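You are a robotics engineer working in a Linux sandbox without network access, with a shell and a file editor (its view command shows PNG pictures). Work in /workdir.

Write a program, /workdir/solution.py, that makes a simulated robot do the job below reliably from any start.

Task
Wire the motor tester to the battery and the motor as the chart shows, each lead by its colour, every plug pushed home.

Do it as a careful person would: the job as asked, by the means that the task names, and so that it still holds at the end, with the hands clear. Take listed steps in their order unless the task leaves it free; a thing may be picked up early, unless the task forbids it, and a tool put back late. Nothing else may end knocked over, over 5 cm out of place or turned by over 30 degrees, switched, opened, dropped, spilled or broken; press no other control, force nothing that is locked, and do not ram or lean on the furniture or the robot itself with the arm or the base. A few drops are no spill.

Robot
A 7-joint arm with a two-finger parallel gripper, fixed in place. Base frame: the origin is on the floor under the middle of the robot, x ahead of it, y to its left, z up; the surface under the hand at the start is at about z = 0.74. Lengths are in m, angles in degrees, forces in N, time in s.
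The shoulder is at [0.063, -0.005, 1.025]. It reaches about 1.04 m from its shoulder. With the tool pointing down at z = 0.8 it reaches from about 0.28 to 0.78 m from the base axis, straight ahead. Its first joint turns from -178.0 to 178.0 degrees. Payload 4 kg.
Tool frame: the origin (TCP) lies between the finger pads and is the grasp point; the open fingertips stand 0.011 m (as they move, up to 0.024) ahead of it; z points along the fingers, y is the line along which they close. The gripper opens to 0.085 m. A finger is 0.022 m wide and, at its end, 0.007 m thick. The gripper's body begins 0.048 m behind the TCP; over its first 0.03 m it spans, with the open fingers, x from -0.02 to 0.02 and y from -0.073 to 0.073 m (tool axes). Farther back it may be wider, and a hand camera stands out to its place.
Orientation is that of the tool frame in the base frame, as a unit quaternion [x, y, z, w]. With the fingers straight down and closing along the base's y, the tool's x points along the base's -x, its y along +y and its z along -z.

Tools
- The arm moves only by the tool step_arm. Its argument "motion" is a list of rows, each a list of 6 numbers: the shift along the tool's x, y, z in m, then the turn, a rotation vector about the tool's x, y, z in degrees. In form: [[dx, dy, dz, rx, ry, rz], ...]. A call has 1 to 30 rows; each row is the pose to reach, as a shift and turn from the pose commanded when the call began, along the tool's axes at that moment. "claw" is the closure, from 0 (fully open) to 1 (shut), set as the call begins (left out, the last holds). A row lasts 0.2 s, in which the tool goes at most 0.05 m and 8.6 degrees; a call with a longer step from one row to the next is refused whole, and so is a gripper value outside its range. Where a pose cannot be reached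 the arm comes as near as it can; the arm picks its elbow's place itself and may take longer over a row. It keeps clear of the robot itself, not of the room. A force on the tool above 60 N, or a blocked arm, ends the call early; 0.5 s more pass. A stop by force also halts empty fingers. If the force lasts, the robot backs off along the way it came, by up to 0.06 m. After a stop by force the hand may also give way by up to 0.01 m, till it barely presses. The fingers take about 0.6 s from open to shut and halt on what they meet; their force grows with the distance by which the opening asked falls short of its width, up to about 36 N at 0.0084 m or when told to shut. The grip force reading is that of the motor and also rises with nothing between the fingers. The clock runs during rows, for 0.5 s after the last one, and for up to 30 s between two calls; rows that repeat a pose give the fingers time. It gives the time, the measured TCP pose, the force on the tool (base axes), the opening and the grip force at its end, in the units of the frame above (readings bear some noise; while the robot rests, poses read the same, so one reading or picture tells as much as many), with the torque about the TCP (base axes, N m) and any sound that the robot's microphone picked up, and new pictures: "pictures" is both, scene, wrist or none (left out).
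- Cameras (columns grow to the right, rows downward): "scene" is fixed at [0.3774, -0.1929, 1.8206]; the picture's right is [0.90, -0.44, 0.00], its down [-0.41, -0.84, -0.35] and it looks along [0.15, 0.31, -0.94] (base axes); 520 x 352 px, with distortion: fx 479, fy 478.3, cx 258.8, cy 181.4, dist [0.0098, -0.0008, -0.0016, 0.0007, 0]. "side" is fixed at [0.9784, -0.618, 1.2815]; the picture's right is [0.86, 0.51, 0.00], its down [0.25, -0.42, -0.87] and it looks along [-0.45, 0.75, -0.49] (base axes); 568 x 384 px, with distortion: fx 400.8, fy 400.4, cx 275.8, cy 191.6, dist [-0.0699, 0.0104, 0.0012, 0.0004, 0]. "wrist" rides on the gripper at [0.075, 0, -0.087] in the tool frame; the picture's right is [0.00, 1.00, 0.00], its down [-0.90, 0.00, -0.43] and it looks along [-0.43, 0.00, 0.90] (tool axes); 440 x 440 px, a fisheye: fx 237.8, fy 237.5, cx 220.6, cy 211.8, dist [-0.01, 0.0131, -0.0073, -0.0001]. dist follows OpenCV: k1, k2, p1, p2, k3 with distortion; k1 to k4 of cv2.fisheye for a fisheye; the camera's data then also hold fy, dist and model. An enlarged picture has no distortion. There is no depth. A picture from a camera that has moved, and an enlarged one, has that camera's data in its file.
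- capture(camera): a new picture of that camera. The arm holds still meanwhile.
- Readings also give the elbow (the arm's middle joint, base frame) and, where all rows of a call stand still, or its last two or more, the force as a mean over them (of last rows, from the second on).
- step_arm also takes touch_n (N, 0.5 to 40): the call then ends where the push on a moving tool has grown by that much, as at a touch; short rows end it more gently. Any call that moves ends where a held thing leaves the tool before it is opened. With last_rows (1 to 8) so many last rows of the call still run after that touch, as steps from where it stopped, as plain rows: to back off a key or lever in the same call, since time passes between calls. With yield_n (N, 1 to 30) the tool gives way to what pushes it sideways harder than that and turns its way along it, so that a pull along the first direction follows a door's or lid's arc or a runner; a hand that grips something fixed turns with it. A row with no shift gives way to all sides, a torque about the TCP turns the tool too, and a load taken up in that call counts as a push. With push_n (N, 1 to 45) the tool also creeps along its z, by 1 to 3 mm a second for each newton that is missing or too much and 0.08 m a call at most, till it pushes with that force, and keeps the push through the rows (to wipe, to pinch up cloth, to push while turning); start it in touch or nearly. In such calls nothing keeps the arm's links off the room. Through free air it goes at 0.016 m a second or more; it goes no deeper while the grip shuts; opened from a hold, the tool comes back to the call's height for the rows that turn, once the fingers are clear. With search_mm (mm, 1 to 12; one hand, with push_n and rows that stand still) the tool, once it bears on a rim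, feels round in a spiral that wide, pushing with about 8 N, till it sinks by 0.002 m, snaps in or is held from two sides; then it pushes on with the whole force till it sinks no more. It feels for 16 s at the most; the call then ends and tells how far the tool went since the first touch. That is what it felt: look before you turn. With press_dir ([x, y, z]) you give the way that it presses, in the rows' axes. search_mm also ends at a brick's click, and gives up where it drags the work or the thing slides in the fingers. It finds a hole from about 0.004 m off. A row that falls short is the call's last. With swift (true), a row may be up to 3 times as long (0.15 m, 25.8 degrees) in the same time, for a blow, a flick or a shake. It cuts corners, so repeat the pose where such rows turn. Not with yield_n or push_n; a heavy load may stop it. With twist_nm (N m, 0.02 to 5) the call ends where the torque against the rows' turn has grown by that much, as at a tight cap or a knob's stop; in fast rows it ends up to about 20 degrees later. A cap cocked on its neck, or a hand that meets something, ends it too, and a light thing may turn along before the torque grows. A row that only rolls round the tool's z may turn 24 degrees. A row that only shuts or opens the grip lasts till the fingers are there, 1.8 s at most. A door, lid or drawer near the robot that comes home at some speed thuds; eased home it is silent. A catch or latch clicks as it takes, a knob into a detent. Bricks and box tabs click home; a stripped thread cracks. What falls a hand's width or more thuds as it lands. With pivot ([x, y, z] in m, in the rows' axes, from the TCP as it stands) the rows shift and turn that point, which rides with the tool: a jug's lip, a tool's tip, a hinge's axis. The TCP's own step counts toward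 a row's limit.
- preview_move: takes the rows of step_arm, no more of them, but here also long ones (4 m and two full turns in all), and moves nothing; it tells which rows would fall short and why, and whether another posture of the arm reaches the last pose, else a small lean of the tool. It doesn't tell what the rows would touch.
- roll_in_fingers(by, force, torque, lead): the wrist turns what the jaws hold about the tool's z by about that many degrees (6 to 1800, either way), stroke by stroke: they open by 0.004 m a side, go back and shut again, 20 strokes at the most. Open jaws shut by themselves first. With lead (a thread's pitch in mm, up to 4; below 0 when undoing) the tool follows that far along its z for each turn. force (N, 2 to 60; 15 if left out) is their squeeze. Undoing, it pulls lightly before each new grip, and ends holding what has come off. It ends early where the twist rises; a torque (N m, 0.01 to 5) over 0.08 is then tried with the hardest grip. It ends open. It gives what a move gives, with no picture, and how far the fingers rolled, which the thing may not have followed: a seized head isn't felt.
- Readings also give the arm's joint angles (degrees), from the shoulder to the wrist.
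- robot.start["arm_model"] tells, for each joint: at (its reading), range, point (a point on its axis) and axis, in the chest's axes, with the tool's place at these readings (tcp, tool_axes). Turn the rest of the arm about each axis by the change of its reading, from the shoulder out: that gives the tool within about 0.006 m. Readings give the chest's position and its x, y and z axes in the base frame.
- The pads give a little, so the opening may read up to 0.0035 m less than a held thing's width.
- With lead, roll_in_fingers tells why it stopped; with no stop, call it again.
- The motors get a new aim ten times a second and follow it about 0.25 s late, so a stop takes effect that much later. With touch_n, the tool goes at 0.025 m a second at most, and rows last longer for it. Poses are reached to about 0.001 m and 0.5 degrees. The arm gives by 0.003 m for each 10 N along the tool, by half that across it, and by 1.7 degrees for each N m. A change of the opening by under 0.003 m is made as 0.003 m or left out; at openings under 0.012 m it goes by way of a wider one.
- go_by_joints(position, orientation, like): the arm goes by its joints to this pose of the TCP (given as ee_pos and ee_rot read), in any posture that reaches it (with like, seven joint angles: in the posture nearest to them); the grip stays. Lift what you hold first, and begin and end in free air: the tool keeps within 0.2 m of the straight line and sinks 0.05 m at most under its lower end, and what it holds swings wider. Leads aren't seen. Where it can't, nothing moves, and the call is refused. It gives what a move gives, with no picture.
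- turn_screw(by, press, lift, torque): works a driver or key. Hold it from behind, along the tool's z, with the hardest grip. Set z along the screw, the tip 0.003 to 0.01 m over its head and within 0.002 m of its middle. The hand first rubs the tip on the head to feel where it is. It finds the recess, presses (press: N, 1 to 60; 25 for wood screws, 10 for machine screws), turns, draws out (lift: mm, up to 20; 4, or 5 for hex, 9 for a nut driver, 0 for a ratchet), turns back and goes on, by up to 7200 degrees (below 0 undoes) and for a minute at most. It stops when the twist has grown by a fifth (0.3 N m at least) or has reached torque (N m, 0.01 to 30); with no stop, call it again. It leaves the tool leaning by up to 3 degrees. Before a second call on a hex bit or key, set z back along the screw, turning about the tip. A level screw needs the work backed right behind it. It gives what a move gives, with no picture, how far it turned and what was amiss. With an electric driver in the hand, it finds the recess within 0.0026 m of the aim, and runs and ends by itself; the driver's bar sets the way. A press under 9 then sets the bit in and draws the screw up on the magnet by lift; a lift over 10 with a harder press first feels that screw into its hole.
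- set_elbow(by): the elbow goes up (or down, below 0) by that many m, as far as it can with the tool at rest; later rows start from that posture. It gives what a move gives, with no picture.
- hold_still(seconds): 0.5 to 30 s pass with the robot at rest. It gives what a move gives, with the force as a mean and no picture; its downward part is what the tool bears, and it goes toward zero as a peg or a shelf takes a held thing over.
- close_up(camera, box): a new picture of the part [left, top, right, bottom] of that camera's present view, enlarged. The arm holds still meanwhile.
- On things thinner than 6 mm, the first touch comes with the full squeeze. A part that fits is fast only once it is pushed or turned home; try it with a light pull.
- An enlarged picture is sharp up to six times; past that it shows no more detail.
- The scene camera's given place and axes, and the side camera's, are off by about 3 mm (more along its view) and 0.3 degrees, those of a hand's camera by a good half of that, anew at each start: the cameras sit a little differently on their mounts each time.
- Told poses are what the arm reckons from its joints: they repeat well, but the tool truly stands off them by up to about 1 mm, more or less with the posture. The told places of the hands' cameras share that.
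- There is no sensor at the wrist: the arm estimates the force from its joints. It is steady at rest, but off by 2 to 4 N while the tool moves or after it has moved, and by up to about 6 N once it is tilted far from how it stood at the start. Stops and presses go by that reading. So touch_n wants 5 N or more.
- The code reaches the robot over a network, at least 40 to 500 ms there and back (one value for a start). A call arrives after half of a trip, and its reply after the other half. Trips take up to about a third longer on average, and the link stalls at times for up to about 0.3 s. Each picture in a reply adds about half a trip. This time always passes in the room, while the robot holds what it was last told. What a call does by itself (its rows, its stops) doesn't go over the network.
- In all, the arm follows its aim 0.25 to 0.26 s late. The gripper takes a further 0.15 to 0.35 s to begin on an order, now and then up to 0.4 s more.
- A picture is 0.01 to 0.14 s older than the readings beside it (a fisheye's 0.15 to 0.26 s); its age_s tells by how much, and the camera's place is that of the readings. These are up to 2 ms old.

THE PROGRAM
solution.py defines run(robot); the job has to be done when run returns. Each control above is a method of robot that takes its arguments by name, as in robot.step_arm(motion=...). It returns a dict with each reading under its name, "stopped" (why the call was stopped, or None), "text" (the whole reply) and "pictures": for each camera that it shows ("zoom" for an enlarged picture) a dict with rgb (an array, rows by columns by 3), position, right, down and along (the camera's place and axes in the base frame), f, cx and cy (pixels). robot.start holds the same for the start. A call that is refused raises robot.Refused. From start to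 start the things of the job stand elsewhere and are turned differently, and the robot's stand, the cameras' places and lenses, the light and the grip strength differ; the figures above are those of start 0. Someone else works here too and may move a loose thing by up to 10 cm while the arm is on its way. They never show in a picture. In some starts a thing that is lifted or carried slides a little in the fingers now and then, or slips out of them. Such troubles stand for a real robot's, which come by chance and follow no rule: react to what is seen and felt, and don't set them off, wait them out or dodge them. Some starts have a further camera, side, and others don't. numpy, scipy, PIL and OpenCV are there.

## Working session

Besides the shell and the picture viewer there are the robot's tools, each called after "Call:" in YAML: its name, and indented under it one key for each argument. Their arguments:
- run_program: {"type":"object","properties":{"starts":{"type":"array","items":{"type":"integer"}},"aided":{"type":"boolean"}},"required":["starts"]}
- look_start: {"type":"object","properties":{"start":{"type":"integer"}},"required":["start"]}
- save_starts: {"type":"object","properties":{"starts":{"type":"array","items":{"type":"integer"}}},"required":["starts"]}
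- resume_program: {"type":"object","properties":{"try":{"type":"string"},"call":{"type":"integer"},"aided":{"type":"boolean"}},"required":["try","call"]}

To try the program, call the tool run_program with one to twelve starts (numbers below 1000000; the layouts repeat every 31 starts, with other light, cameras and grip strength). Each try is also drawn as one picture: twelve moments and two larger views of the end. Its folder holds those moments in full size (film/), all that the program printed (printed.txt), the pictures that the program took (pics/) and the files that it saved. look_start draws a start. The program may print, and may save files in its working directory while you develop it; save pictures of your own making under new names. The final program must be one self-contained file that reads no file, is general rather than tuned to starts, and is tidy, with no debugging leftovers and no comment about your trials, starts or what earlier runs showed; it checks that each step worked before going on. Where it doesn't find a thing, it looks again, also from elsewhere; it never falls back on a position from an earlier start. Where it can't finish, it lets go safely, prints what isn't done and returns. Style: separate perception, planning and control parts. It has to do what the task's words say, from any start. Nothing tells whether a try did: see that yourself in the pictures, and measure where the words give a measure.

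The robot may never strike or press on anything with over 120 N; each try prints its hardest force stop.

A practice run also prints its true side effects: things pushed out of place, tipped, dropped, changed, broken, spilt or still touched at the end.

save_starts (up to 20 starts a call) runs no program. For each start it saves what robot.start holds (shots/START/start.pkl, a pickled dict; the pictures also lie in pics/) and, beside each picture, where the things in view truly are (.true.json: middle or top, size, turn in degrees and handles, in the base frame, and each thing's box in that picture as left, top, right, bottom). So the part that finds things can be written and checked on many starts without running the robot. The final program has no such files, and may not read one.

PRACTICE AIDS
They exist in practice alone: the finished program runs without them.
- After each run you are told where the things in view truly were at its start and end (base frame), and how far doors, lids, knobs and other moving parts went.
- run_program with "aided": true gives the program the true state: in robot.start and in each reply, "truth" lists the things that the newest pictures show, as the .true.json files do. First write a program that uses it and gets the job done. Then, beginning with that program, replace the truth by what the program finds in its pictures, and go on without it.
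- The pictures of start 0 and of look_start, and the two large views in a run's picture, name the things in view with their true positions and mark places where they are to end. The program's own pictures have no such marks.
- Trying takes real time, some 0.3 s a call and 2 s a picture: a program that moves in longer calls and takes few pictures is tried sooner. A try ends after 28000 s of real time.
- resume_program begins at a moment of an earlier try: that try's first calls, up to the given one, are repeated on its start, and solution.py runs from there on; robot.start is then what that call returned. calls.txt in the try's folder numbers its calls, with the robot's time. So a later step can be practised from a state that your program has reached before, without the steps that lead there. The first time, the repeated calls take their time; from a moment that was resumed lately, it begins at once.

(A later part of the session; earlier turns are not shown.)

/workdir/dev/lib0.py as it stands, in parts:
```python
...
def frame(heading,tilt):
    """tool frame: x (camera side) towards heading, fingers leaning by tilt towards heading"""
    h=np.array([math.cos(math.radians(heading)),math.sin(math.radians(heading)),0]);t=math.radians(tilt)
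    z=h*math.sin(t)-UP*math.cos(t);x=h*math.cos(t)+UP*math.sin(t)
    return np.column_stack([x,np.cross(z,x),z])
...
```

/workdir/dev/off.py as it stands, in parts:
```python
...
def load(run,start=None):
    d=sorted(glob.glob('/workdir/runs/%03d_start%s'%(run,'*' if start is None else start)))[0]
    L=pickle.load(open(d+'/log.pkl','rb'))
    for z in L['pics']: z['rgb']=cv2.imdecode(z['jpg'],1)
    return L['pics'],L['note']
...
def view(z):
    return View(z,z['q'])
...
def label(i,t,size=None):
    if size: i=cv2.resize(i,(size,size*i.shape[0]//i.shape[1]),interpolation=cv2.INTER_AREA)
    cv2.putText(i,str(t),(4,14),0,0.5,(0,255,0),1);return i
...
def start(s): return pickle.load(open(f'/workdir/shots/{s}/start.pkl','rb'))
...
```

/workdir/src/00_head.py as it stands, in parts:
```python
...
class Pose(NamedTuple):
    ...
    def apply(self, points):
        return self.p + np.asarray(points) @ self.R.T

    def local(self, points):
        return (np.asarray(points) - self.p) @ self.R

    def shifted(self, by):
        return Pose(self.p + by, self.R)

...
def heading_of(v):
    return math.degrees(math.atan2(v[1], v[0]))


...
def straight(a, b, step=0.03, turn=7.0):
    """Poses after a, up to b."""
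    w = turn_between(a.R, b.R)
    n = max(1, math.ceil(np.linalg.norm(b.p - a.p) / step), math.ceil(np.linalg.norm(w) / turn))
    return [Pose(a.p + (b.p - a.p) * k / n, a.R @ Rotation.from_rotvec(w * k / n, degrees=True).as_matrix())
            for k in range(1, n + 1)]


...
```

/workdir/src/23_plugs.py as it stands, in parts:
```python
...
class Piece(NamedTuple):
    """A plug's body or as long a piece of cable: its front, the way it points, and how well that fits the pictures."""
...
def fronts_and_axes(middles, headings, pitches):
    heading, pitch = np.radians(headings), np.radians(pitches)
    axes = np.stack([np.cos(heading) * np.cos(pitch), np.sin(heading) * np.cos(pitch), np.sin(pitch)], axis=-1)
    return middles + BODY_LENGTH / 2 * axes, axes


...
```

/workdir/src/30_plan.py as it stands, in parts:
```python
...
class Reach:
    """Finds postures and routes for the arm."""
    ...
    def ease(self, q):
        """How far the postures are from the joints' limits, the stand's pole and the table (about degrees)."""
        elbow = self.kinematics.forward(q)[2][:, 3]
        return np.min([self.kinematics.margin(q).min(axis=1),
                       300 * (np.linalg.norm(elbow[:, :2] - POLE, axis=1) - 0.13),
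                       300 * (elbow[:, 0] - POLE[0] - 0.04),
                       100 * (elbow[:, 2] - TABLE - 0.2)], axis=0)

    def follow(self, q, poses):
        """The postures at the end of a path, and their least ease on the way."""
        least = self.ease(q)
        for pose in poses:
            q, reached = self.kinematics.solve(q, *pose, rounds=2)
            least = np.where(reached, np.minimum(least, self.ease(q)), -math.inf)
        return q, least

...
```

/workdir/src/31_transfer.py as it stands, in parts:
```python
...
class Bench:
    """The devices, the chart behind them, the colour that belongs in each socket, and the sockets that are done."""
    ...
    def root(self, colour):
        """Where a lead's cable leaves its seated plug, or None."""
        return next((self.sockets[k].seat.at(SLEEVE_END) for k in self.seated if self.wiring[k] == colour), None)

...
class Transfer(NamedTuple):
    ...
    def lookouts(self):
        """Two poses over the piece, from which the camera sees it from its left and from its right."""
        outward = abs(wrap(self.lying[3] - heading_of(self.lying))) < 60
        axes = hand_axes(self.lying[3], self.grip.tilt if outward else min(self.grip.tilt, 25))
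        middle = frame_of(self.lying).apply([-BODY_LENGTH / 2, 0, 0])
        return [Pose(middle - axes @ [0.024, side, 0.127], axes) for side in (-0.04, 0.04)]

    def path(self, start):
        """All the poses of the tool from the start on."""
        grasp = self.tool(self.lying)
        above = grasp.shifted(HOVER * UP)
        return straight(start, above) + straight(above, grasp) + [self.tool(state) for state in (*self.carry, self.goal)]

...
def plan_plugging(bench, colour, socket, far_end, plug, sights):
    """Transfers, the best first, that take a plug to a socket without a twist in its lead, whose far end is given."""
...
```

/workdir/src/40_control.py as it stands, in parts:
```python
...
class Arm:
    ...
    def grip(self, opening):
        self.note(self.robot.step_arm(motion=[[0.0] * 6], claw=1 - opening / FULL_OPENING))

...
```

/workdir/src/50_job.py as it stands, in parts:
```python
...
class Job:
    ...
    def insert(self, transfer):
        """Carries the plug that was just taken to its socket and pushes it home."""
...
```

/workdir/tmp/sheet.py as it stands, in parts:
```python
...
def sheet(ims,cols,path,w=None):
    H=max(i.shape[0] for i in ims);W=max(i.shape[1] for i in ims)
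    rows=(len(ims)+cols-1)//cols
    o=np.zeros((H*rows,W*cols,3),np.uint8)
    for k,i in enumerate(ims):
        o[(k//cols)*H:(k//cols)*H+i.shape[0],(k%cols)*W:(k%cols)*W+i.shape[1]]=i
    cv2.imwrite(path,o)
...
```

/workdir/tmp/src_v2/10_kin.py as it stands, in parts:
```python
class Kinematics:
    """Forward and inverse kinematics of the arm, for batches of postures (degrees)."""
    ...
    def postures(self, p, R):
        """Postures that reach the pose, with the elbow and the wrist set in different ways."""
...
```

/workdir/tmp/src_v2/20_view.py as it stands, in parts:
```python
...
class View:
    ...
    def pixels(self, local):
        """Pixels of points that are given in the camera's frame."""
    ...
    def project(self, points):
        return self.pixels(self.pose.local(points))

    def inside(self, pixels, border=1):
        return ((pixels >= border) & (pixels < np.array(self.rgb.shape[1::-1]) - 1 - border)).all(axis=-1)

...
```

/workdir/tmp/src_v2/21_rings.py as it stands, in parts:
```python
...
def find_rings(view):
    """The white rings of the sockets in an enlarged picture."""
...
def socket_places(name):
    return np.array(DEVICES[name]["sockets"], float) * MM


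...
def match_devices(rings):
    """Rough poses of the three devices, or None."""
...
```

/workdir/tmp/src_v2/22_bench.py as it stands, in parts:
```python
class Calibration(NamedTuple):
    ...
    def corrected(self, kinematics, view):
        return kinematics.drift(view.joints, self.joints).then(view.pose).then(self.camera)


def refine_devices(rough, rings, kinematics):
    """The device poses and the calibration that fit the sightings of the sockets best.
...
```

```bash
cd /workdir && cp -r src tmp/src_v3 && python -m dev.sum 26 '*' 30; grep -h "\] out " runs/026_*/ev.txt | awk '{k=$3" "$4; m[k]=m[k]" "$6"/"$7} END{for(k in m) print k, m[k]}' | sort -k2 -n; grep -h "wiring\|views" runs/026_*/ev.txt
```

```text
026_start16 attempts 11 drags 1 snaps 10
    red 0 [397|718|p110] out black -47 m 0.63 -1.25
    red 0 [407|736|p112] out black -164 m 0.65 1.25
026_start17 attempts 15 drags 5 snaps 10
    black 1 [461|744|p169] inspect cable ([-253, -130, 2] h153 p0 m0.61) was [-253, -130, 2]
    red 0 [523|869|p182] out black -47 m 0.71 -1.25
    red 0 [533|886|p184] out black -164 m 0.59 -1.75
026_start20 attempts 15 drags 5 snaps 10
    red 0 [456|790|p138] out black -47 m 0.66 -1.25
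    red 0 [466|808|p140] out red -278 m 0.69 -1.25
    red 0 [466|808|p140] out black -164 m 0.68 -1.5
026_start22 attempts 15 drags 5 snaps 11
    blue 4 [178|292|p77] TROUBLE the fingers shut to 7.2 mm instead of 4.0 mm
    blue 4 [235|408|p97] push 4 tip [-7.13, 1.21, -0.33] ang 1.4  |  w 11.6 [31, 44, 14, 94, -22, 38, 40]
    blue 4 [236|411|p97] push 0 tip [1.44, 0.84, 3.84] ang 4.1 heard: snap | None w 11.6 [32, 46, 15, 88, -20, 43, 37]
    blue 7 [261|468|p103] push 4 tip [-10.18, 0.69, 0.14] ang 1.6  |  w 11.6 [-3, 55, -17, 70, 10, 50, 32]
    blue 7 [262|470|p103] push 0 tip [-3.5, 1.04, 3.31] ang 3.2  | None w 11.6 [-1, 57, -16, 66, 10, 54, 31]
    blue 7 [263|472|p103] HEARD step_arm heard: snap
    blue 7 [264|474|p103] HEARD step_arm heard: pop
    blue 7 [265|482|p103] push 7 tip [1.02, 0.27, 2.63] ang 1.0 heard: snap |  w 11.6 [-2, 56, -17, 68, 10, 51, 32]
    red 0 [519|970|p172] out black -164 m 0.66 -1.5
026_start25 attempts 12 drags 2 snaps 10
    red 0 [435|742|p148] out black -47 m 0.57 -1.5
    red 0 [435|742|p148] out blue 0 m 0.75 -1.25
    red 0 [445|759|p150] out red -278 m 0.69 -1.75
    red 0 [445|759|p150] out black -164 m 0.72 -2.25
026_start28 attempts 18 drags 6 snaps 10
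    blue 4 [145|225|p69] REFUSED go_by_joints it found no way there; nothing moved [-85, 43, -112, 104, 39, 94, -31] [26, 28, 1, 73, 0, 79, -122]
    blue 7 [233|399|p97] TROUBLE something is in the fingers' way
    blue 7 [252|426|p103] TROUBLE something is in the fingers' way
    red 0 [563|994|p188] out black -47 m 0.52 -1.5
    red 0 [573|1012|p190] out red -278 m 0.6 -1.5
    red 0 [573|1012|p190] out black -164 m 0.66 -1.75
026_start29 attempts 20 drags 10 snaps 10
    blue 7 [304|533|p107] REFUSED go_by_joints it found no way there; nothing moved [17, 7, 61, 101, -6, 75, 45] [-95, 29, -101, 109, -143, -85, 48]
    red 0 [414|743|p133] TROUBLE the fingers shut to 6.7 mm instead of 4.0 mm
    red 0 [582|1035|p178] out black -164 m 0.55 -1.5
026_start36 attempts 12 drags 2 snaps 10
    red 0 [432|741|p144] out red -82 m 0.84 -1.25
    red 0 [442|759|p146] out black -164 m 0.7 -1.75
red -278  0.63/-0.5 0.58/-1.0 0.69/-1.25 0.69/-1.0 0.69/-1.75 0.6/-1.5 0.68/-1.0 0.7/-1.0
black -164  0.65/1.25 0.59/-1.75 0.68/-1.5 0.66/-1.5 0.72/-2.25 0.66/-1.75 0.55/-1.5 0.7/-1.75
red -82  0.84/-0.75 0.87/-1.0 0.81/-1.0 0.83/-0.5 0.83/-0.75 0.82/-0.75 0.87/-0.25 0.84/-1.25
black -47  0.63/-1.25 0.71/-1.25 0.66/-1.25 0.6/-0.75 0.57/-1.5 0.52/-1.5 0.78/-0.75 0.41/0.75
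blue 0  0.92/-1.0 0.88/-1.0 0.86/-1.0 0.73/-0.5 0.75/-1.25 0.89/-0.75 0.92/-0.25 0.88/-1.0
yellow 35  0.86/-0.75 0.85/-0.5 0.86/-0.75 0.75/0.25 0.78/-0.25 0.79/0.25 0.84/0.25 0.75/-0.75
orange 70  0.82/-1.0 0.91/-1.0 0.91/-1.0 0.85/-0.5 0.78/-1.0 0.83/-0.75 0.9/-0.5 0.75/-0.75
blue 184  0.91/-1.0 0.89/-0.75 0.84/-1.0 0.9/-0.75 0.84/-0.75 0.82/-0.75 0.87/-0.75 0.79/-0.75
yellow 219  0.85/-0.75 0.83/-0.25 0.82/-0.5 0.82/-0.25 0.77/0.25 0.81/0.0 0.8/0.0 0.8/-0.25
orange 254  0.88/-0.75 0.91/-0.75 0.85/-1.0 0.92/-0.5 0.87/0.0 0.84/-0.75 0.89/-0.75 0.87/-0.25
[45|80|p12] views {'tester': 2, 'battery': 1, 'motor': 2}
[65|133|p16] views {'tester': 2, 'battery': 1, 'motor': 2}
[85|179|p20] views {'tester': 2, 'battery': 3, 'motor': 2}
[91|191|p23] wiring rkrkbyobyo [-94, 90, 0]
[46|77|p12] views {'tester': 2, 'battery': 4, 'motor': 2}
[52|85|p15] wiring rkrkbyobyo [39, 90, 0]
[45|76|p12] views {'tester': 2, 'battery': 2, 'motor': 2}
[51|85|p15] wiring rkrkbyobyo [-31, 90, 0]
[46|85|p12] views {'tester': 2, 'battery': 2, 'motor': 2}
[52|94|p15] wiring rkrkbyobyo [-81, 90, 0]
[45|79|p12] views {'tester': 2, 'battery': 3, 'motor': 2}
[51|87|p15] wiring rkrkbyobyo [-100, 90, 0]
[51|88|p16] views {'tester': 2, 'battery': 4, 'motor': 2}
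[57|96|p19] wiring rkrkbyobyo [-106, 90, 0]
[51|94|p16] views {'tester': 2, 'battery': 4, 'motor': 2}
[57|103|p19] wiring rkrkbyobyo [10, 90, 0]
[89|137|p40] views {'tester': 2, 'battery': 2, 'motor': 2}
[95|148|p43] wiring rkrkbyobyo [71, 90, 0]
```

```bash
cd /workdir && sed -n '/== attempt blue 4/,/== attempt yellow 5/p' runs/026_start22/ev.txt | cut -c1-200 | head -60; echo; awk '/== attempt blue 7/{f=1} /== attempt orange|== attempt yellow/{f=0} f' runs/026_start28/ev.txt | cut -c1-200; echo; awk '/== attempt red 0/{f=1} f' runs/026_start29/ev.txt | cut -c1-200 | head -50
```

```text
[77|127|p31] == attempt blue 4
[101|154|p47] survey 4 red:[-395,-101],[-52,-68] ora:[-1,-252],[298,-247] yel:[256,-43],[-42,-25] blu:[410,-52],[114,-15] bla:[-295,-66],[26,-28]?
[101|154|p47] drag yellow [-42, -25, 6]
[108|168|p49] inspect cable ([159, -45, 4] h-160 p0 m0.90) was [159, -44, 2]
[112|174|p49] down err [0.94, -0.51, -0.68]
[112|174|p49] take tilt 0 open 14 sink 3.7 cost 2 turn 0 end -70 roll 0 w 2.8 to [356, -196, 6] [13, 56, 8, 70, -8, 54, -29]
[115|192|p49] == attempt blue 4
[140|220|p65] survey 4 red:[-395,-101],[-51,-83] ora:[-1,-252],[297,-247] yel:[390,-123],[158,-171] blu:[410,-52],[114,-15] bla:[-172,-57],[145,-124]
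[140|220|p65] drag black [145, -124, 6]
[147|236|p67] inspect cable ([-104, -54, 2] h172 p0 m0.75) was [-104, -55, 2]
[151|243|p67] down err [0.49, -0.53, -0.55]
[151|243|p67] take tilt 0 open 14 sink 1.7 cost 0 turn 0 end 82 roll 0 w 3.2 to [-259, -193, 6] [22, 48, -21, 96, 24, 40, 73]
[154|259|p67] == attempt blue 4
[167|272|p75] survey 2 red:[-51,-83],[-395,-101] ora:[-1,-252],[297,-247] yel:[390,-123],[159,-171] blu:[114,-15],[410,-52] bla:[-313,-184],[1,-139]
[167|272|p75] take None
[167|272|p75] drag blue [114, -15, 6]
[174|285|p77] inspect cable ([141, -18, 5] h174 p0 m0.83) was [141, -17, 2]
[178|292|p77] TROUBLE the fingers shut to 7.2 mm instead of 4.0 mm
[180|295|p77] == attempt blue 4
[193|313|p85] survey 2 red:[-395,-101],[-51,-82] ora:[-1,-252],[297,-247] yel:[390,-123],[159,-171] blu:[114,-14],[410,-52] bla:[-313,-185],[-2,-139]
[193|313|p85] take None
[193|313|p85] drag blue [114, -14, 6]
[200|326|p87] inspect cable ([342, -46, 2] h-165 p0 m0.99) was [342, -46, 2]
[204|334|p87] down err [0.21, 0.01, -0.58]
[204|334|p87] take tilt 20 open 14 sink 1.7 cost 6 turn 0 end -75 roll 0 w 2.8 to [370, -255, 6] [-4, 62, -14, 63, 34, 43, -54]
[207|350|p87] == attempt blue 4
[220|365|p95] survey 2 red:[-51,-83],[-395,-101] ora:[-1,-252],[297,-247] yel:[390,-123],[159,-171] blu:[200,-111],[424,-246] bla:[-313,-185],[-2,-139]
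[227|380|p97] inspect plug ([201, -111, 6] h114 p0 m0.94) was [200, -111, 6]
[231|387|p97] down err [0.12, -0.31, -0.24]
[231|387|p97] take tilt 10 open 20 sink 4.7 cost 0 turn -24 end 0 roll 0 w 11.6 to [0, 0, 34] [-1, 52, 4, 82, -19, 45, 86]
[235|408|p97] push 4 tip [-7.13, 1.21, -0.33] ang 1.4  |  w 11.6 [31, 44, 14, 94, -22, 38, 40]
[236|411|p97] push 0 tip [1.44, 0.84, 3.84] ang 4.1 heard: snap | None w 11.6 [32, 46, 15, 88, -20, 43, 37]
[238|414|p97] == attempt blue 7
[245|421|p101] survey 1 blu:[212,-186]
[252|434|p103] inspect plug ([213, -186, 6] h-7 p0 m0.90) was [212, -186, 6]
[256|441|p103] down err [0.36, -0.51, -0.28]
[256|441|p103] take tilt 10 open 20 sink 4.7 cost 26 turn 97 end 0 roll 0 w 11.6 to [184, -1, 34] [11, 47, 15, 96, -6, 33, -48]
[261|468|p103] push 4 tip [-10.18, 0.69, 0.14] ang 1.6  |  w 11.6 [-3, 55, -17, 70, 10, 50, 32]
[262|470|p103] push 0 tip [-3.5, 1.04, 3.31] ang 3.2  | None w 11.6 [-1, 57, -16, 66, 10, 54, 31]
[263|472|p103] HEARD step_arm heard: snap
[264|474|p103] HEARD step_arm heard: pop
[265|482|p103] push 7 tip [1.02, 0.27, 2.63] ang 1.0 heard: snap |  w 11.6 [-2, 56, -17, 68, 10, 51, 32]
[267|484|p103] == attempt yellow 5

[216|377|p91] == attempt blue 7
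[223|383|p95] survey 1 blu:[208,-96]
[230|394|p97] inspect plug ([208, -96, 6] h7 p0 m0.92) was [208, -96, 6]
[233|399|p97] TROUBLE something is in the fingers' way
[235|401|p97] == attempt blue 7
[242|410|p101] survey 1 blu:[208,-97]
[249|421|p103] inspect plug ([209, -96, 6] h7 p0 m0.92) was [208, -97, 6]
[252|426|p103] TROUBLE something is in the fingers' way
[254|428|p103] == attempt blue 7
[261|437|p107] survey 1 blu:[208,-96]
[261|437|p107] drag blue [208, -96, 6]
[268|448|p109] inspect cable ([157, -103, 5] h-166 p0 m0.95) was [157, -103, 2]
[272|454|p109] down err [-0.48, 0.4, -0.21]
[272|454|p109] take tilt 0 open 14 sink 4.6 cost 1 turn 0 end 104 roll 0 w 2.8 to [4, -187, 6] [-70, 58, -54, 100, 57, 54, 96]
[275|468|p109] == attempt blue 7
[282|475|p113] survey 1 blu:[67,-177]
[289|489|p115] inspect plug ([68, -176, 6] h11 p0 m0.94) was [67, -177, 6]
[293|496|p115] down err [0.32, 0.38, 0.1]
[293|496|p115] take tilt 10 open 20 sink 4.7 cost 4 turn 79 end -0 roll 0 w 11.5 to [184, 1, 34] [-62, 46, -49, 130, 80, 42, -128]
[298|515|p115] push 4 tip [0.41, -0.44, 0.39] ang 1.6 heard: snap |  w 11.5 [-72, 68, -71, 89, 67, 64, -10]

[396|715|p127] == attempt red 0
[403|724|p131] survey 1 red:[-269,-189]
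[403|724|p131] take None
[403|724|p131] drag red [-269, -189, 6]
[410|737|p133] inspect cable ([-243, -194, 6] h176 p0 m0.78) was [-243, -194, 2]
[414|743|p133] TROUBLE the fingers shut to 6.7 mm instead of 4.0 mm
[416|746|p133] == attempt red 0
[423|752|p137] survey 1 red:[-271,-191]
[423|752|p137] take None
[423|752|p137] drag red [-271, -191, 6]
[430|766|p139] inspect cable ([-217, -197, 4] h173 p0 m0.91) was [-218, -198, 2]
[434|771|p139] down err [0.03, -0.0, -0.33]
[434|771|p139] take tilt 0 open 14 sink 3.7 cost 0 turn 0 end 83 roll 0 w 3.2 to [-231, -135, 6] [-5, 51, -57, 128, 69, 44, -19]
[437|781|p139] == attempt red 0
[444|788|p143] survey 1 red:[-264,-135]
[444|788|p143] take None
[444|788|p143] drag red [-264, -135, 6]
[451|800|p145] inspect cable ([-236, -154, 6] h150 p0 m0.98) was [-236, -155, 2]
[455|806|p145] down err [0.01, 0.24, 0.18]
[455|806|p145] take tilt 0 open 14 sink 4.7 cost 0 turn 0 end 60 roll 0 w 2.9 to [-288, -187, 6] [27, 37, -8, 120, 12, 24, 16]
[458|816|p145] == attempt red 0
[465|823|p149] survey 1 red:[-305,-181]
[465|823|p149] take None
[465|823|p149] drag red [-305, -181, 6]
[472|836|p151] inspect cable ([-271, -190, 5] h170 p0 m0.98) was [-272, -192, 2]
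[476|842|p151] down err [0.66, 0.14, -0.22]
[476|842|p151] take tilt 0 open 14 sink 4.6 cost 0 turn 0 end 80 roll 0 w 2.9 to [-245, -148, 6] [33, 37, -10, 122, 16, 22, 25]
[479|852|p151] == attempt red 0
[486|860|p155] survey 1 red:[-266,-144]
[486|860|p155] take None
[486|860|p155] drag red [-266, -144, 6]
[493|871|p157] inspect plug ([-266, -144, 7] h145 p-1 m0.92) was [-266, -144, 6]
[497|877|p157] down err [-0.05, -0.18, -0.48]
[497|877|p157] take tilt 0 open 20 sink 4.7 cost 2 turn 0 end 55 roll 0 w 11.6 to [-317, -176, 10] [31, 38, -6, 115, 9, 28, 11]
[500|887|p157] == attempt red 0
[507|893|p161] survey 1 red:[-307,-185]
[507|893|p161] take None
[507|893|p161] drag red [-307, -185, 6]
[514|906|p163] inspect plug ([-306, -185, 6] h164 p0 m0.89) was [-307, -185, 6]
[518|912|p163] down err [0.06, -0.22, -0.01]
[518|912|p163] take tilt 0 open 20 sink 4.7 cost 0 turn 0 end 74 roll 0 w 11.6 to [-319, -121, 10] [37, 38, -9, 117, 12, 26, 19]
[521|922|p163] == attempt red 0
[528|930|p167] survey 1 red:[-308,-127]
[528|930|p167] take None
[528|930|p167] drag red [-308, -127, 6]
[535|942|p169] inspect plug ([-307, -127, 6] h156 p0 m0.89) was [-308, -127, 6]
[539|948|p169] down err [-0.07, 0.01, -0.39]
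[539|948|p169] take tilt 0 open 20 sink 4.7 cost 0 turn 0 end 66 roll 0 w 11.6 to [-360, -161, 10] [32, 41, -8, 108, 11, 32, 18]
[542|958|p169] == attempt red 0
[549|965|p173] survey 1 red:[-345,-169]
```

```bash
cd /workdir && ls runs/026_start28; sed -n '229,236p' runs/026_start28/calls.txt | cut -c1-400; sed -n '232,237p;258,266p' runs/026_start22/calls.txt | cut -c1-400; cat > tmp/w6.py <<'E'
import sys; sys.path.insert(0,'/workdir')
from dev.off import *
ims=[]
run,s=int(sys.argv[1]),int(sys.argv[2])
pics,note=load(run,s)
for i in map(int,sys.argv[3:]): ims.append(label(bgr(pics[i]),f'{s} p{i}',440))
sheet(ims,4,'tmp/a.png')
E
python tmp/w6.py 26 22 75 76 95 96 97 98 101 102
```

```text
calls.txt
ev.txt
film
film.png
log.pkl
pics
printed.txt
solution.py
229 394.3 s hold_still
230 394.4 s close_up
231 395.9 s step_arm
232 397.3 s step_arm
233 399.2 s step_arm
234 400.0 s step_arm
235 401.4 s step_arm
236 403.4 s step_arm
232 401.5 s step_arm
233 402.6 s step_arm
234 403.7 s step_arm
235 408.0 s step_arm
236 410.7 s step_arm
237 412.8 s step_arm
258 453.3 s step_arm
259 454.7 s step_arm
260 455.8 s step_arm
261 467.8 s step_arm
262 470.5 s step_arm
263 472.2 s step_arm
264 473.9 s step_arm
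265 481.5 s step_arm
266 482.9 s step_arm
```

View /workdir/tmp/a.png

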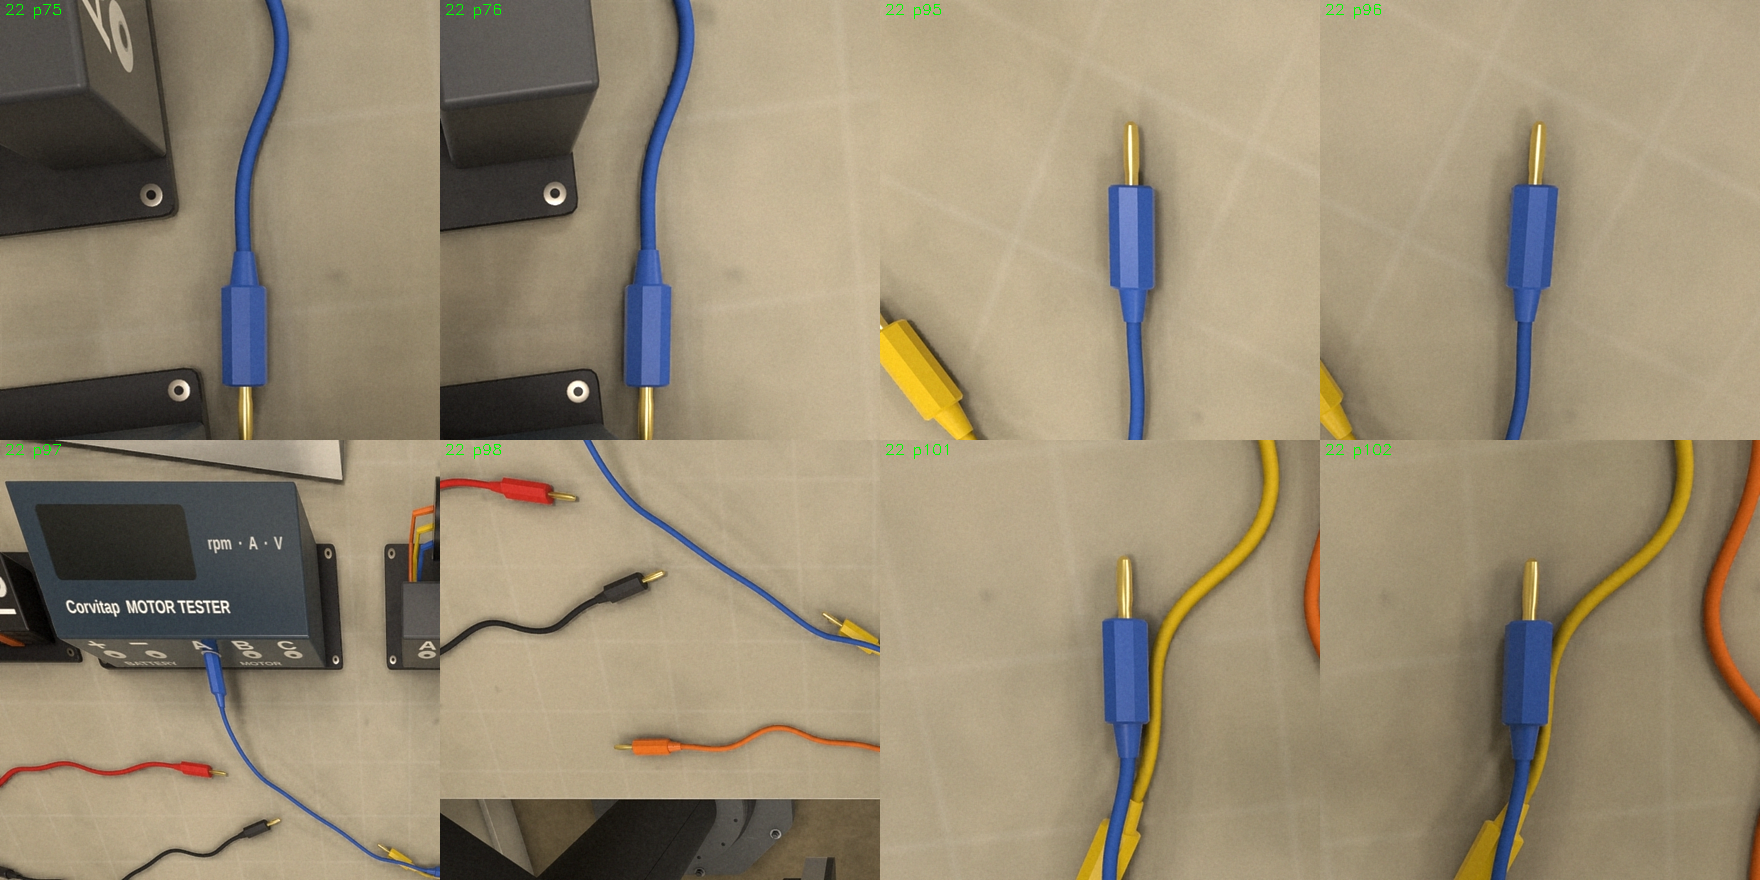

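```bash
cd /workdir && grep "push" runs/026_start22/ev.txt | cut -c1-100; python tmp/w6.py 26 28 91 92 93 94 95 96 101 102; cat > tmp/w7.py <<'E'
import sys; sys.path.insert(0,'/workdir')
from dev.off import *
from dev.t_plan import WIRING
pics,note=load(26,29);bench=Bench({k:Pose(*v) for k,v in note['poses'].items()});bench.wiring=WIRING
bench.chart=bench.chart.shifted(0.01*bench.chart.R[:,0]);bench.seated=set(range(1,10))
reach=Reach(Kinematics(start(29)))
plug=Piece(*fronts_and_axes(bench.frame.apply([-.269,-.189,.0057]),heading_of(bench.frame.R[:,0])+176,0))
for t in plan_plugging(bench,'red',bench.sockets[0],bench.root('red'),plug,[]):
    a,b=t.lookouts();path=straight(a,b)+t.path(b)
    q=reach.kinematics.postures(*a);ease=reach.follow(q,path)
    print(t.grip.tilt,round(t.cost),round(t.lying[3]),round(t.goal[3]),len(q),ease[1].round(),ease[0][ease[1].argmax()].round())
E
python tmp/w7.py; grep -A8 "attempt red 0" runs/026_start29/ev.txt | tail -9 | cut -c1-200
```

```text
[235|408|p97] push 4 tip [-7.13, 1.21, -0.33] ang 1.4  |  w 11.6 [31, 44, 14, 94, -22, 38, 40]
[236|411|p97] push 0 tip [1.44, 0.84, 3.84] ang 4.1 heard: snap | None w 11.6 [32, 46, 15, 88, -20, 
[261|468|p103] push 4 tip [-10.18, 0.69, 0.14] ang 1.6  |  w 11.6 [-3, 55, -17, 70, 10, 50, 32]
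[262|470|p103] push 0 tip [-3.5, 1.04, 3.31] ang 3.2  | None w 11.6 [-1, 57, -16, 66, 10, 54, 31]
[265|482|p103] push 7 tip [1.02, 0.27, 2.63] ang 1.0 heard: snap |  w 11.6 [-2, 56, -17, 68, 10, 51,
[322|585|p123] push 4 tip [0.03, 1.02, -0.09] ang 1.6 heard: snap |  w 11.6 [29, 46, 16, 89, -24, 41
[347|632|p129] push 4 tip [-0.25, 0.83, 0.58] ang 1.3 heard: snap |  w 11.6 [-3, 58, -16, 61, 9, 55,
[378|693|p139] push 4 tip [0.24, 1.01, 0.18] ang 1.3 heard: snap |  w 11.6 [25, 48, 16, 85, -24, 43,
[403|744|p145] push 4 tip [-0.1, 0.53, 0.02] ang 1.2 heard: snap |  w 11.6 [-14, 67, -43, 54, 37, 64
[428|790|p151] push 4 tip [-1.04, 0.58, 0.04] ang 1.3 heard: snap |  w 11.6 [12, 47, -31, 97, 34, 38
[452|833|p157] push 4 tip [-1.1, 0.64, 0.05] ang 1.4 heard: snap |  w 11.6 [7, 48, -34, 94, 37, 40, 
[477|886|p163] push 4 tip [0.23, 0.07, 0.63] ang 1.3 heard: snap |  w 11.6 [88, 57, 35, 98, 36, 29, 
[502|939|p169] push 4 tip [0.67, 0.04, 0.42] ang 0.9 heard: snap |  w 11.6 [94, 60, 30, 85, 29, 46, 
45 1 86 120 12 [-inf   0. -inf   0. -inf   0.   0.   0. -inf -inf   0.   0.] [ 73.  71.  54.  73. 173. -61. -99.]
45 1 86 150 12 [-inf   0. -inf   0. -inf   0.   0.   0. -inf -inf   0.   0.] [ 82.  63.  55. 102. 173. -22. -77.]
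45 3 86 90 12 [-inf   0. -inf   0. -inf   0.   0.   0. -inf -inf   0.   0.] [  54.   79.   46.   35.  172.  -99. -121.]
45 3 86 180 12 [-inf   0. -inf   0. -inf   0.   0.   0. -inf -inf   0.   0.] [ 70.  52.  41. 123. 173.  19. -44.]
45 5 86 60 12 [-inf -inf -inf -inf -inf -inf -inf -inf -inf -inf -inf -inf] [  50.  100.  135.   17.  -70.  117. -175.]
45 5 86 210 12 [-inf   0. -inf   0. -inf   0. -inf -inf -inf -inf   0.   0.] [-16.  63. -58. 128. 145.  51.  68.]
35 5 86 120 13 [-inf -inf -inf -inf -inf -inf -inf -inf -inf -inf -inf -inf -inf] [53. 66.  4. 68. 48. 78. 44.]
35 5 86 150 13 [-inf -inf -inf -inf -inf -inf -inf -inf -inf -inf -inf -inf -inf] [ 57.  55.   5. 102.  77.  52.  29.]
55 5 86 120 12 [-inf   3. -inf   2.   3.   2.   3.   3.   3.   1.   2.   3.] [ 26.  63. -38.  74.  67.  83.  39.]
55 5 86 150 12 [-inf   3. -inf   1.   2.   2.   3.   3.   3.   1.   2.   3.] [ 18.  57. -45.  98.  85.  70.  45.]
45 7 86 240 12 [-inf   0. -inf   0. -inf   0.   0.   0. -inf -inf   0.   0.] [-27.  59. -49. 116. 174.   7.  71.]
35 7 86 90 13 [-inf -inf -inf -inf -inf -inf -inf -inf -inf -inf -inf -inf -inf] [ 46.  88.  13.  13.  28. 116.  53.]
35 7 86 180 13 [-inf -inf -inf -inf -inf -inf -inf -inf -inf -inf -inf -inf -inf] [ 45.  51.  -1. 126. 133.  54.   3.]
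55 7 86 90 12 [-inf   3.   3.   3.   3.   2.   3.   3.   3.   1.   3.   3.] [ 30.  71. -32.  46.  52.  98.  33.]
55 7 86 180 12 [-inf   3. -inf   1.   2.   2.   3.   3.   3.   1.   2.   3.] [  2.  57. -55. 114. 108.  61.  59.]
35 9 86 60 13 [-inf -inf -inf -inf -inf -inf -inf -inf -inf -inf -inf -inf -inf] [ 39.  89.  32.   6.  -4. 117.  35.]
35 9 86 210 13 [-inf -inf -inf -inf -inf -inf -inf -inf -inf -inf -inf -inf -inf] [ -4.  59. -33. 134. 175.  61.  34.]
55 9 86 60 12 [-inf -inf -inf -inf -inf -inf -inf -inf -inf -inf -inf -inf] [  51.   96.  130.   29.  -78.  117. -175.]
55 9 86 210 12 [-inf   3. -inf   1.   2.   2.   3. -inf -inf   1.   2.   3.] [-19.  67. -70. 119. 118.  52.  95.]
35 11 86 240 13 [-inf -inf -inf -inf -inf -inf -inf -inf -inf -inf -inf -inf -inf] [-37.  74. -59. 118. 172.  14.  88.]
55 11 86 240 12 [-inf   3. -inf   1.   3.   2.   3.   3.   3.   1.   2.   3.] [-32.  82. -85. 110.  97.  49. 158.]
55 13 86 -90 12 [-inf -inf -inf -inf -inf -inf -inf -inf -inf -inf -inf -inf] [  -9.   68.  -12.   49. -175.  -94. -175.]
[542|958|p169] == attempt red 0
[549|965|p173] survey 1 red:[-345,-169]
[556|978|p175] inspect plug ([-345, -169, 6] h180 p0 m0.90) was [-345, -169, 6]
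[560|985|p175] down err [0.23, 0.14, -0.91]
[560|985|p175] take tilt 45 open 20 sink 4.7 cost 1 turn 30 end 120 roll 0 w 11.6 to [-278, 44, 30] [-18, 62, -44, 132, 34, -12, 51]
[565|1004|p175] push 4 tip [0.63, 0.63, 1.29] ang 1.2 heard: snap |  w 11.6 [37, 64, -24, 71, 64, 84, 37]
[572|1017|p176] out red -82 m 0.87 -0.25
[572|1017|p176] out black -47 m 0.78 -0.75
[572|1017|p176] out blue 0 m 0.92 -0.25
```

View /workdir/tmp/a.png

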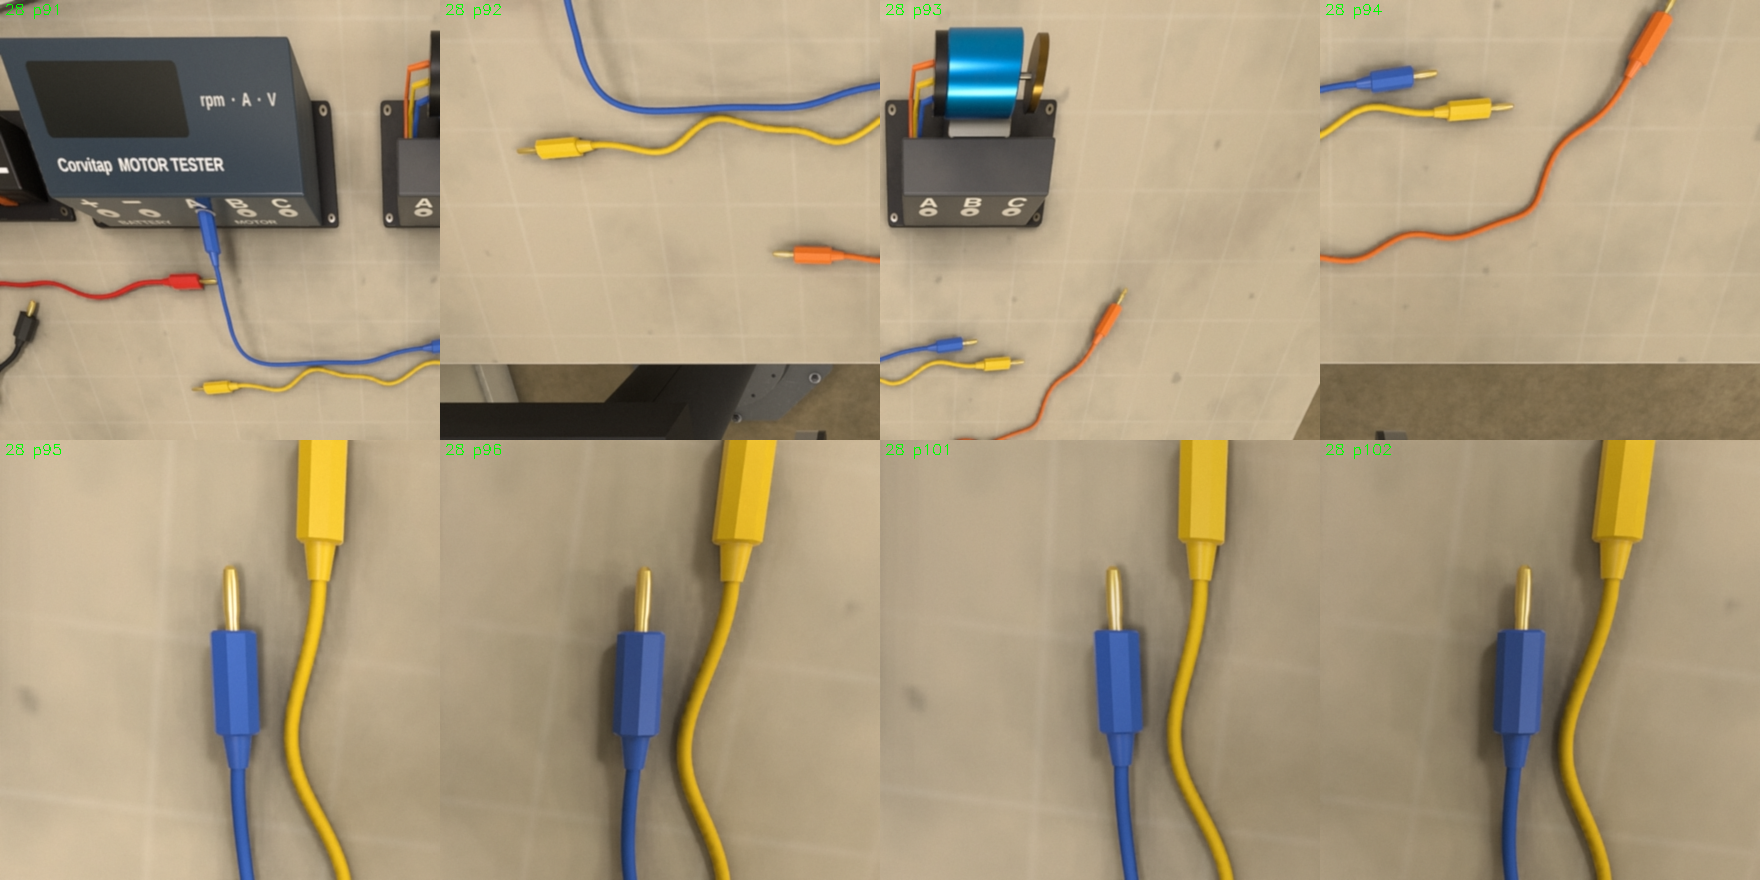

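```bash
cd /workdir && cat > tmp/w8.py <<'E'
import sys; sys.path.insert(0,'/workdir')
from dev.off import *
ims=[]
for run,s in ((26,16),(26,36)):
    pics,note=load(run,s);b=Pose(*note['poses']['battery'])
    for i,z in enumerate(pics):
        if z['tag'] in('search_devices','measure_bench'):
            v=view(z);px=v.project(b.apply(socket_places('battery')))
            if v.inside(px,8).all():
                im=bgr(z)
                for r in find_rings(v): cv2.circle(im,tuple(r.pixel.round().astype(int)),2,(0,255,0),-1)
                c=[cv2.resize(cv2.getRectSubPix(im,(70,70),tuple(p)),(140,140),interpolation=cv2.INTER_CUBIC) for p in px]
                ims.append(label(np.hstack(c),f'{s} p{i}'))
sheet(ims,6,'tmp/a.png')
E
python tmp/w8.py
```

```text
(no output)
```

View /workdir/tmp/a.png

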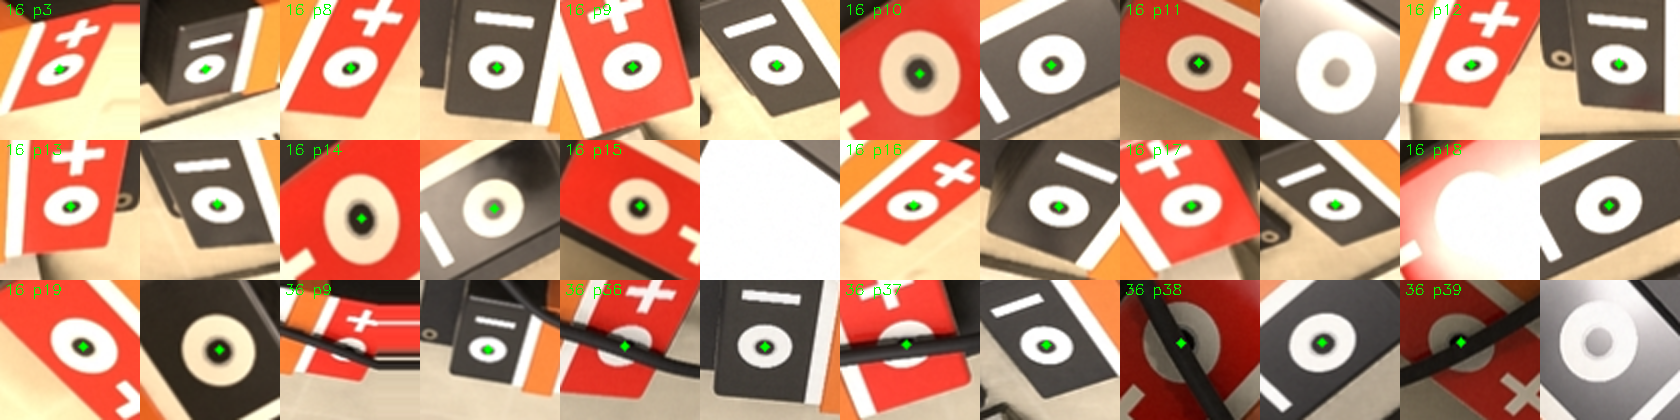

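```bash
cd /workdir && cat > tmp/w9.py <<'E'
import sys; sys.path.insert(0,'/workdir')
from dev.off import *
for run,s,n in ((26,16,12),(26,16,20),(26,36,40),(26,22,12)):
    pics,note=load(run,s);kin=Kinematics(start(s%31))
    srch=[r for z in pics if z['tag']=='search_devices' for r in find_rings(view(z))]
    rough=match_devices(srch)
    vs=[view(z) for z in pics[:n] if z['tag']=='measure_bench'];rings=[r for v in vs for r in find_rings(v)]
    poses,cal,views=refine_devices(rough,rings,kin)
    print(s,n,dict(views),'rough',(poses['battery'].local(rough['battery'].p)*1e3).round(1),'rel',(poses['tester'].local(poses['battery'].p)*1e3).round(2),round(heading_of(poses['battery'].R[:,0])-heading_of(poses['tester'].R[:,0]),2))
    for v in vs:
        out=[]
        for place in poses['battery'].apply(socket_places('battery')):
            for r in rings:
                if r.view is v and np.linalg.norm((r.point-place)[:2])<.015:
                    p=cal.corrected(kin,v).local(place)
                    out.append((((v.pixels(p)-r.pixel)*p[2]/v.focal*1e3).round(2).tolist(),round(min(np.linalg.norm((r.point-q)[:2]) for q in rough['battery'].apply(socket_places('battery')))*1e3,1)))
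        if out: print('   ',out)
E
python tmp/w9.py
```

```text
16 12 {'tester': 2, 'battery': 1, 'motor': 2} rough [ 6.  -6.3  0.1] rel [-221.22   44.01   -0.29] 0.1
    [([0.08, 0.03], np.float64(0.6))]
    [([-0.01, -0.1], np.float64(3.7)), ([-0.07, 0.03], np.float64(7.4))]
    [([0.0, 0.1], np.float64(7.1)), ([0.11, 0.14], np.float64(11.0))]
    [([0.01, 0.01], np.float64(9.2)), ([0.23, -0.2], np.float64(12.1))]
    [([-0.01, 0.04], np.float64(5.8))]
16 20 {'tester': 2, 'battery': 3, 'motor': 2} rough [ 6.  -6.1  0.2] rel [-221.23   43.95   -0.29] 0.0
    [([0.08, -0.02], np.float64(0.6))]
    [([-0.04, -0.08], np.float64(3.7)), ([-0.03, -0.08], np.float64(7.4))]
    [([0.03, 0.05], np.float64(7.1)), ([-0.01, 0.01], np.float64(11.0))]
    [([0.04, -0.12], np.float64(9.2)), ([0.07, -0.21], np.float64(12.1))]
    [([0.03, 0.07], np.float64(5.8))]
    [([-0.2, 0.23], np.float64(3.7)), ([-0.31, 0.28], np.float64(9.4))]
    [([0.14, 0.05], np.float64(5.1)), ([-0.0, 0.09], np.float64(10.6))]
    [([-0.22, 0.02], np.float64(7.8)), ([-0.22, -0.09], np.float64(10.3))]
    [([-0.06, 0.2], np.float64(5.3))]
    [([0.09, 0.05], np.float64(1.5)), ([-0.03, 0.05], np.float64(5.9))]
    [([0.08, 0.11], np.float64(8.1)), ([0.02, 0.16], np.float64(12.5))]
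    [([0.01, -0.25], np.float64(12.0))]
    [([0.07, -0.2], np.float64(6.5)), ([0.13, -0.23], np.float64(7.3))]
36 40 {'tester': 2, 'battery': 2, 'motor': 2} rough [ 1.9 -4.3  0.3] rel [-221.24   44.32   -0.29] -0.01
    [([-0.07, -0.01], np.float64(5.3))]
    [([0.1, 0.01], np.float64(2.5)), ([0.08, -0.03], np.float64(0.5))]
    [([-0.1, 0.16], np.float64(2.5)), ([-0.09, 0.06], np.float64(4.4))]
    [([0.03, -0.13], np.float64(5.8)), ([0.17, -0.04], np.float64(8.8))]
    [([0.08, 0.19], np.float64(6.7))]
22 12 {'tester': 2, 'battery': 2, 'motor': 2} rough [-1.  -5.8  0.1] rel [-2.2098e+02  4.3830e+01 -2.0000e-02] -0.04
    [([-0.03, -0.07], np.float64(5.3))]
    [([0.02, 0.08], np.float64(3.6)), ([-0.01, 0.04], np.float64(1.4))]
    [([0.1, 0.01], np.float64(1.1)), ([-0.04, 0.03], np.float64(4.6))]
    [([-0.09, 0.0], np.float64(7.9)), ([-0.07, 0.31], np.float64(8.7))]
    [([-0.2, 0.14], np.float64(8.1)), ([0.06, -0.06], np.float64(6.0))]
```

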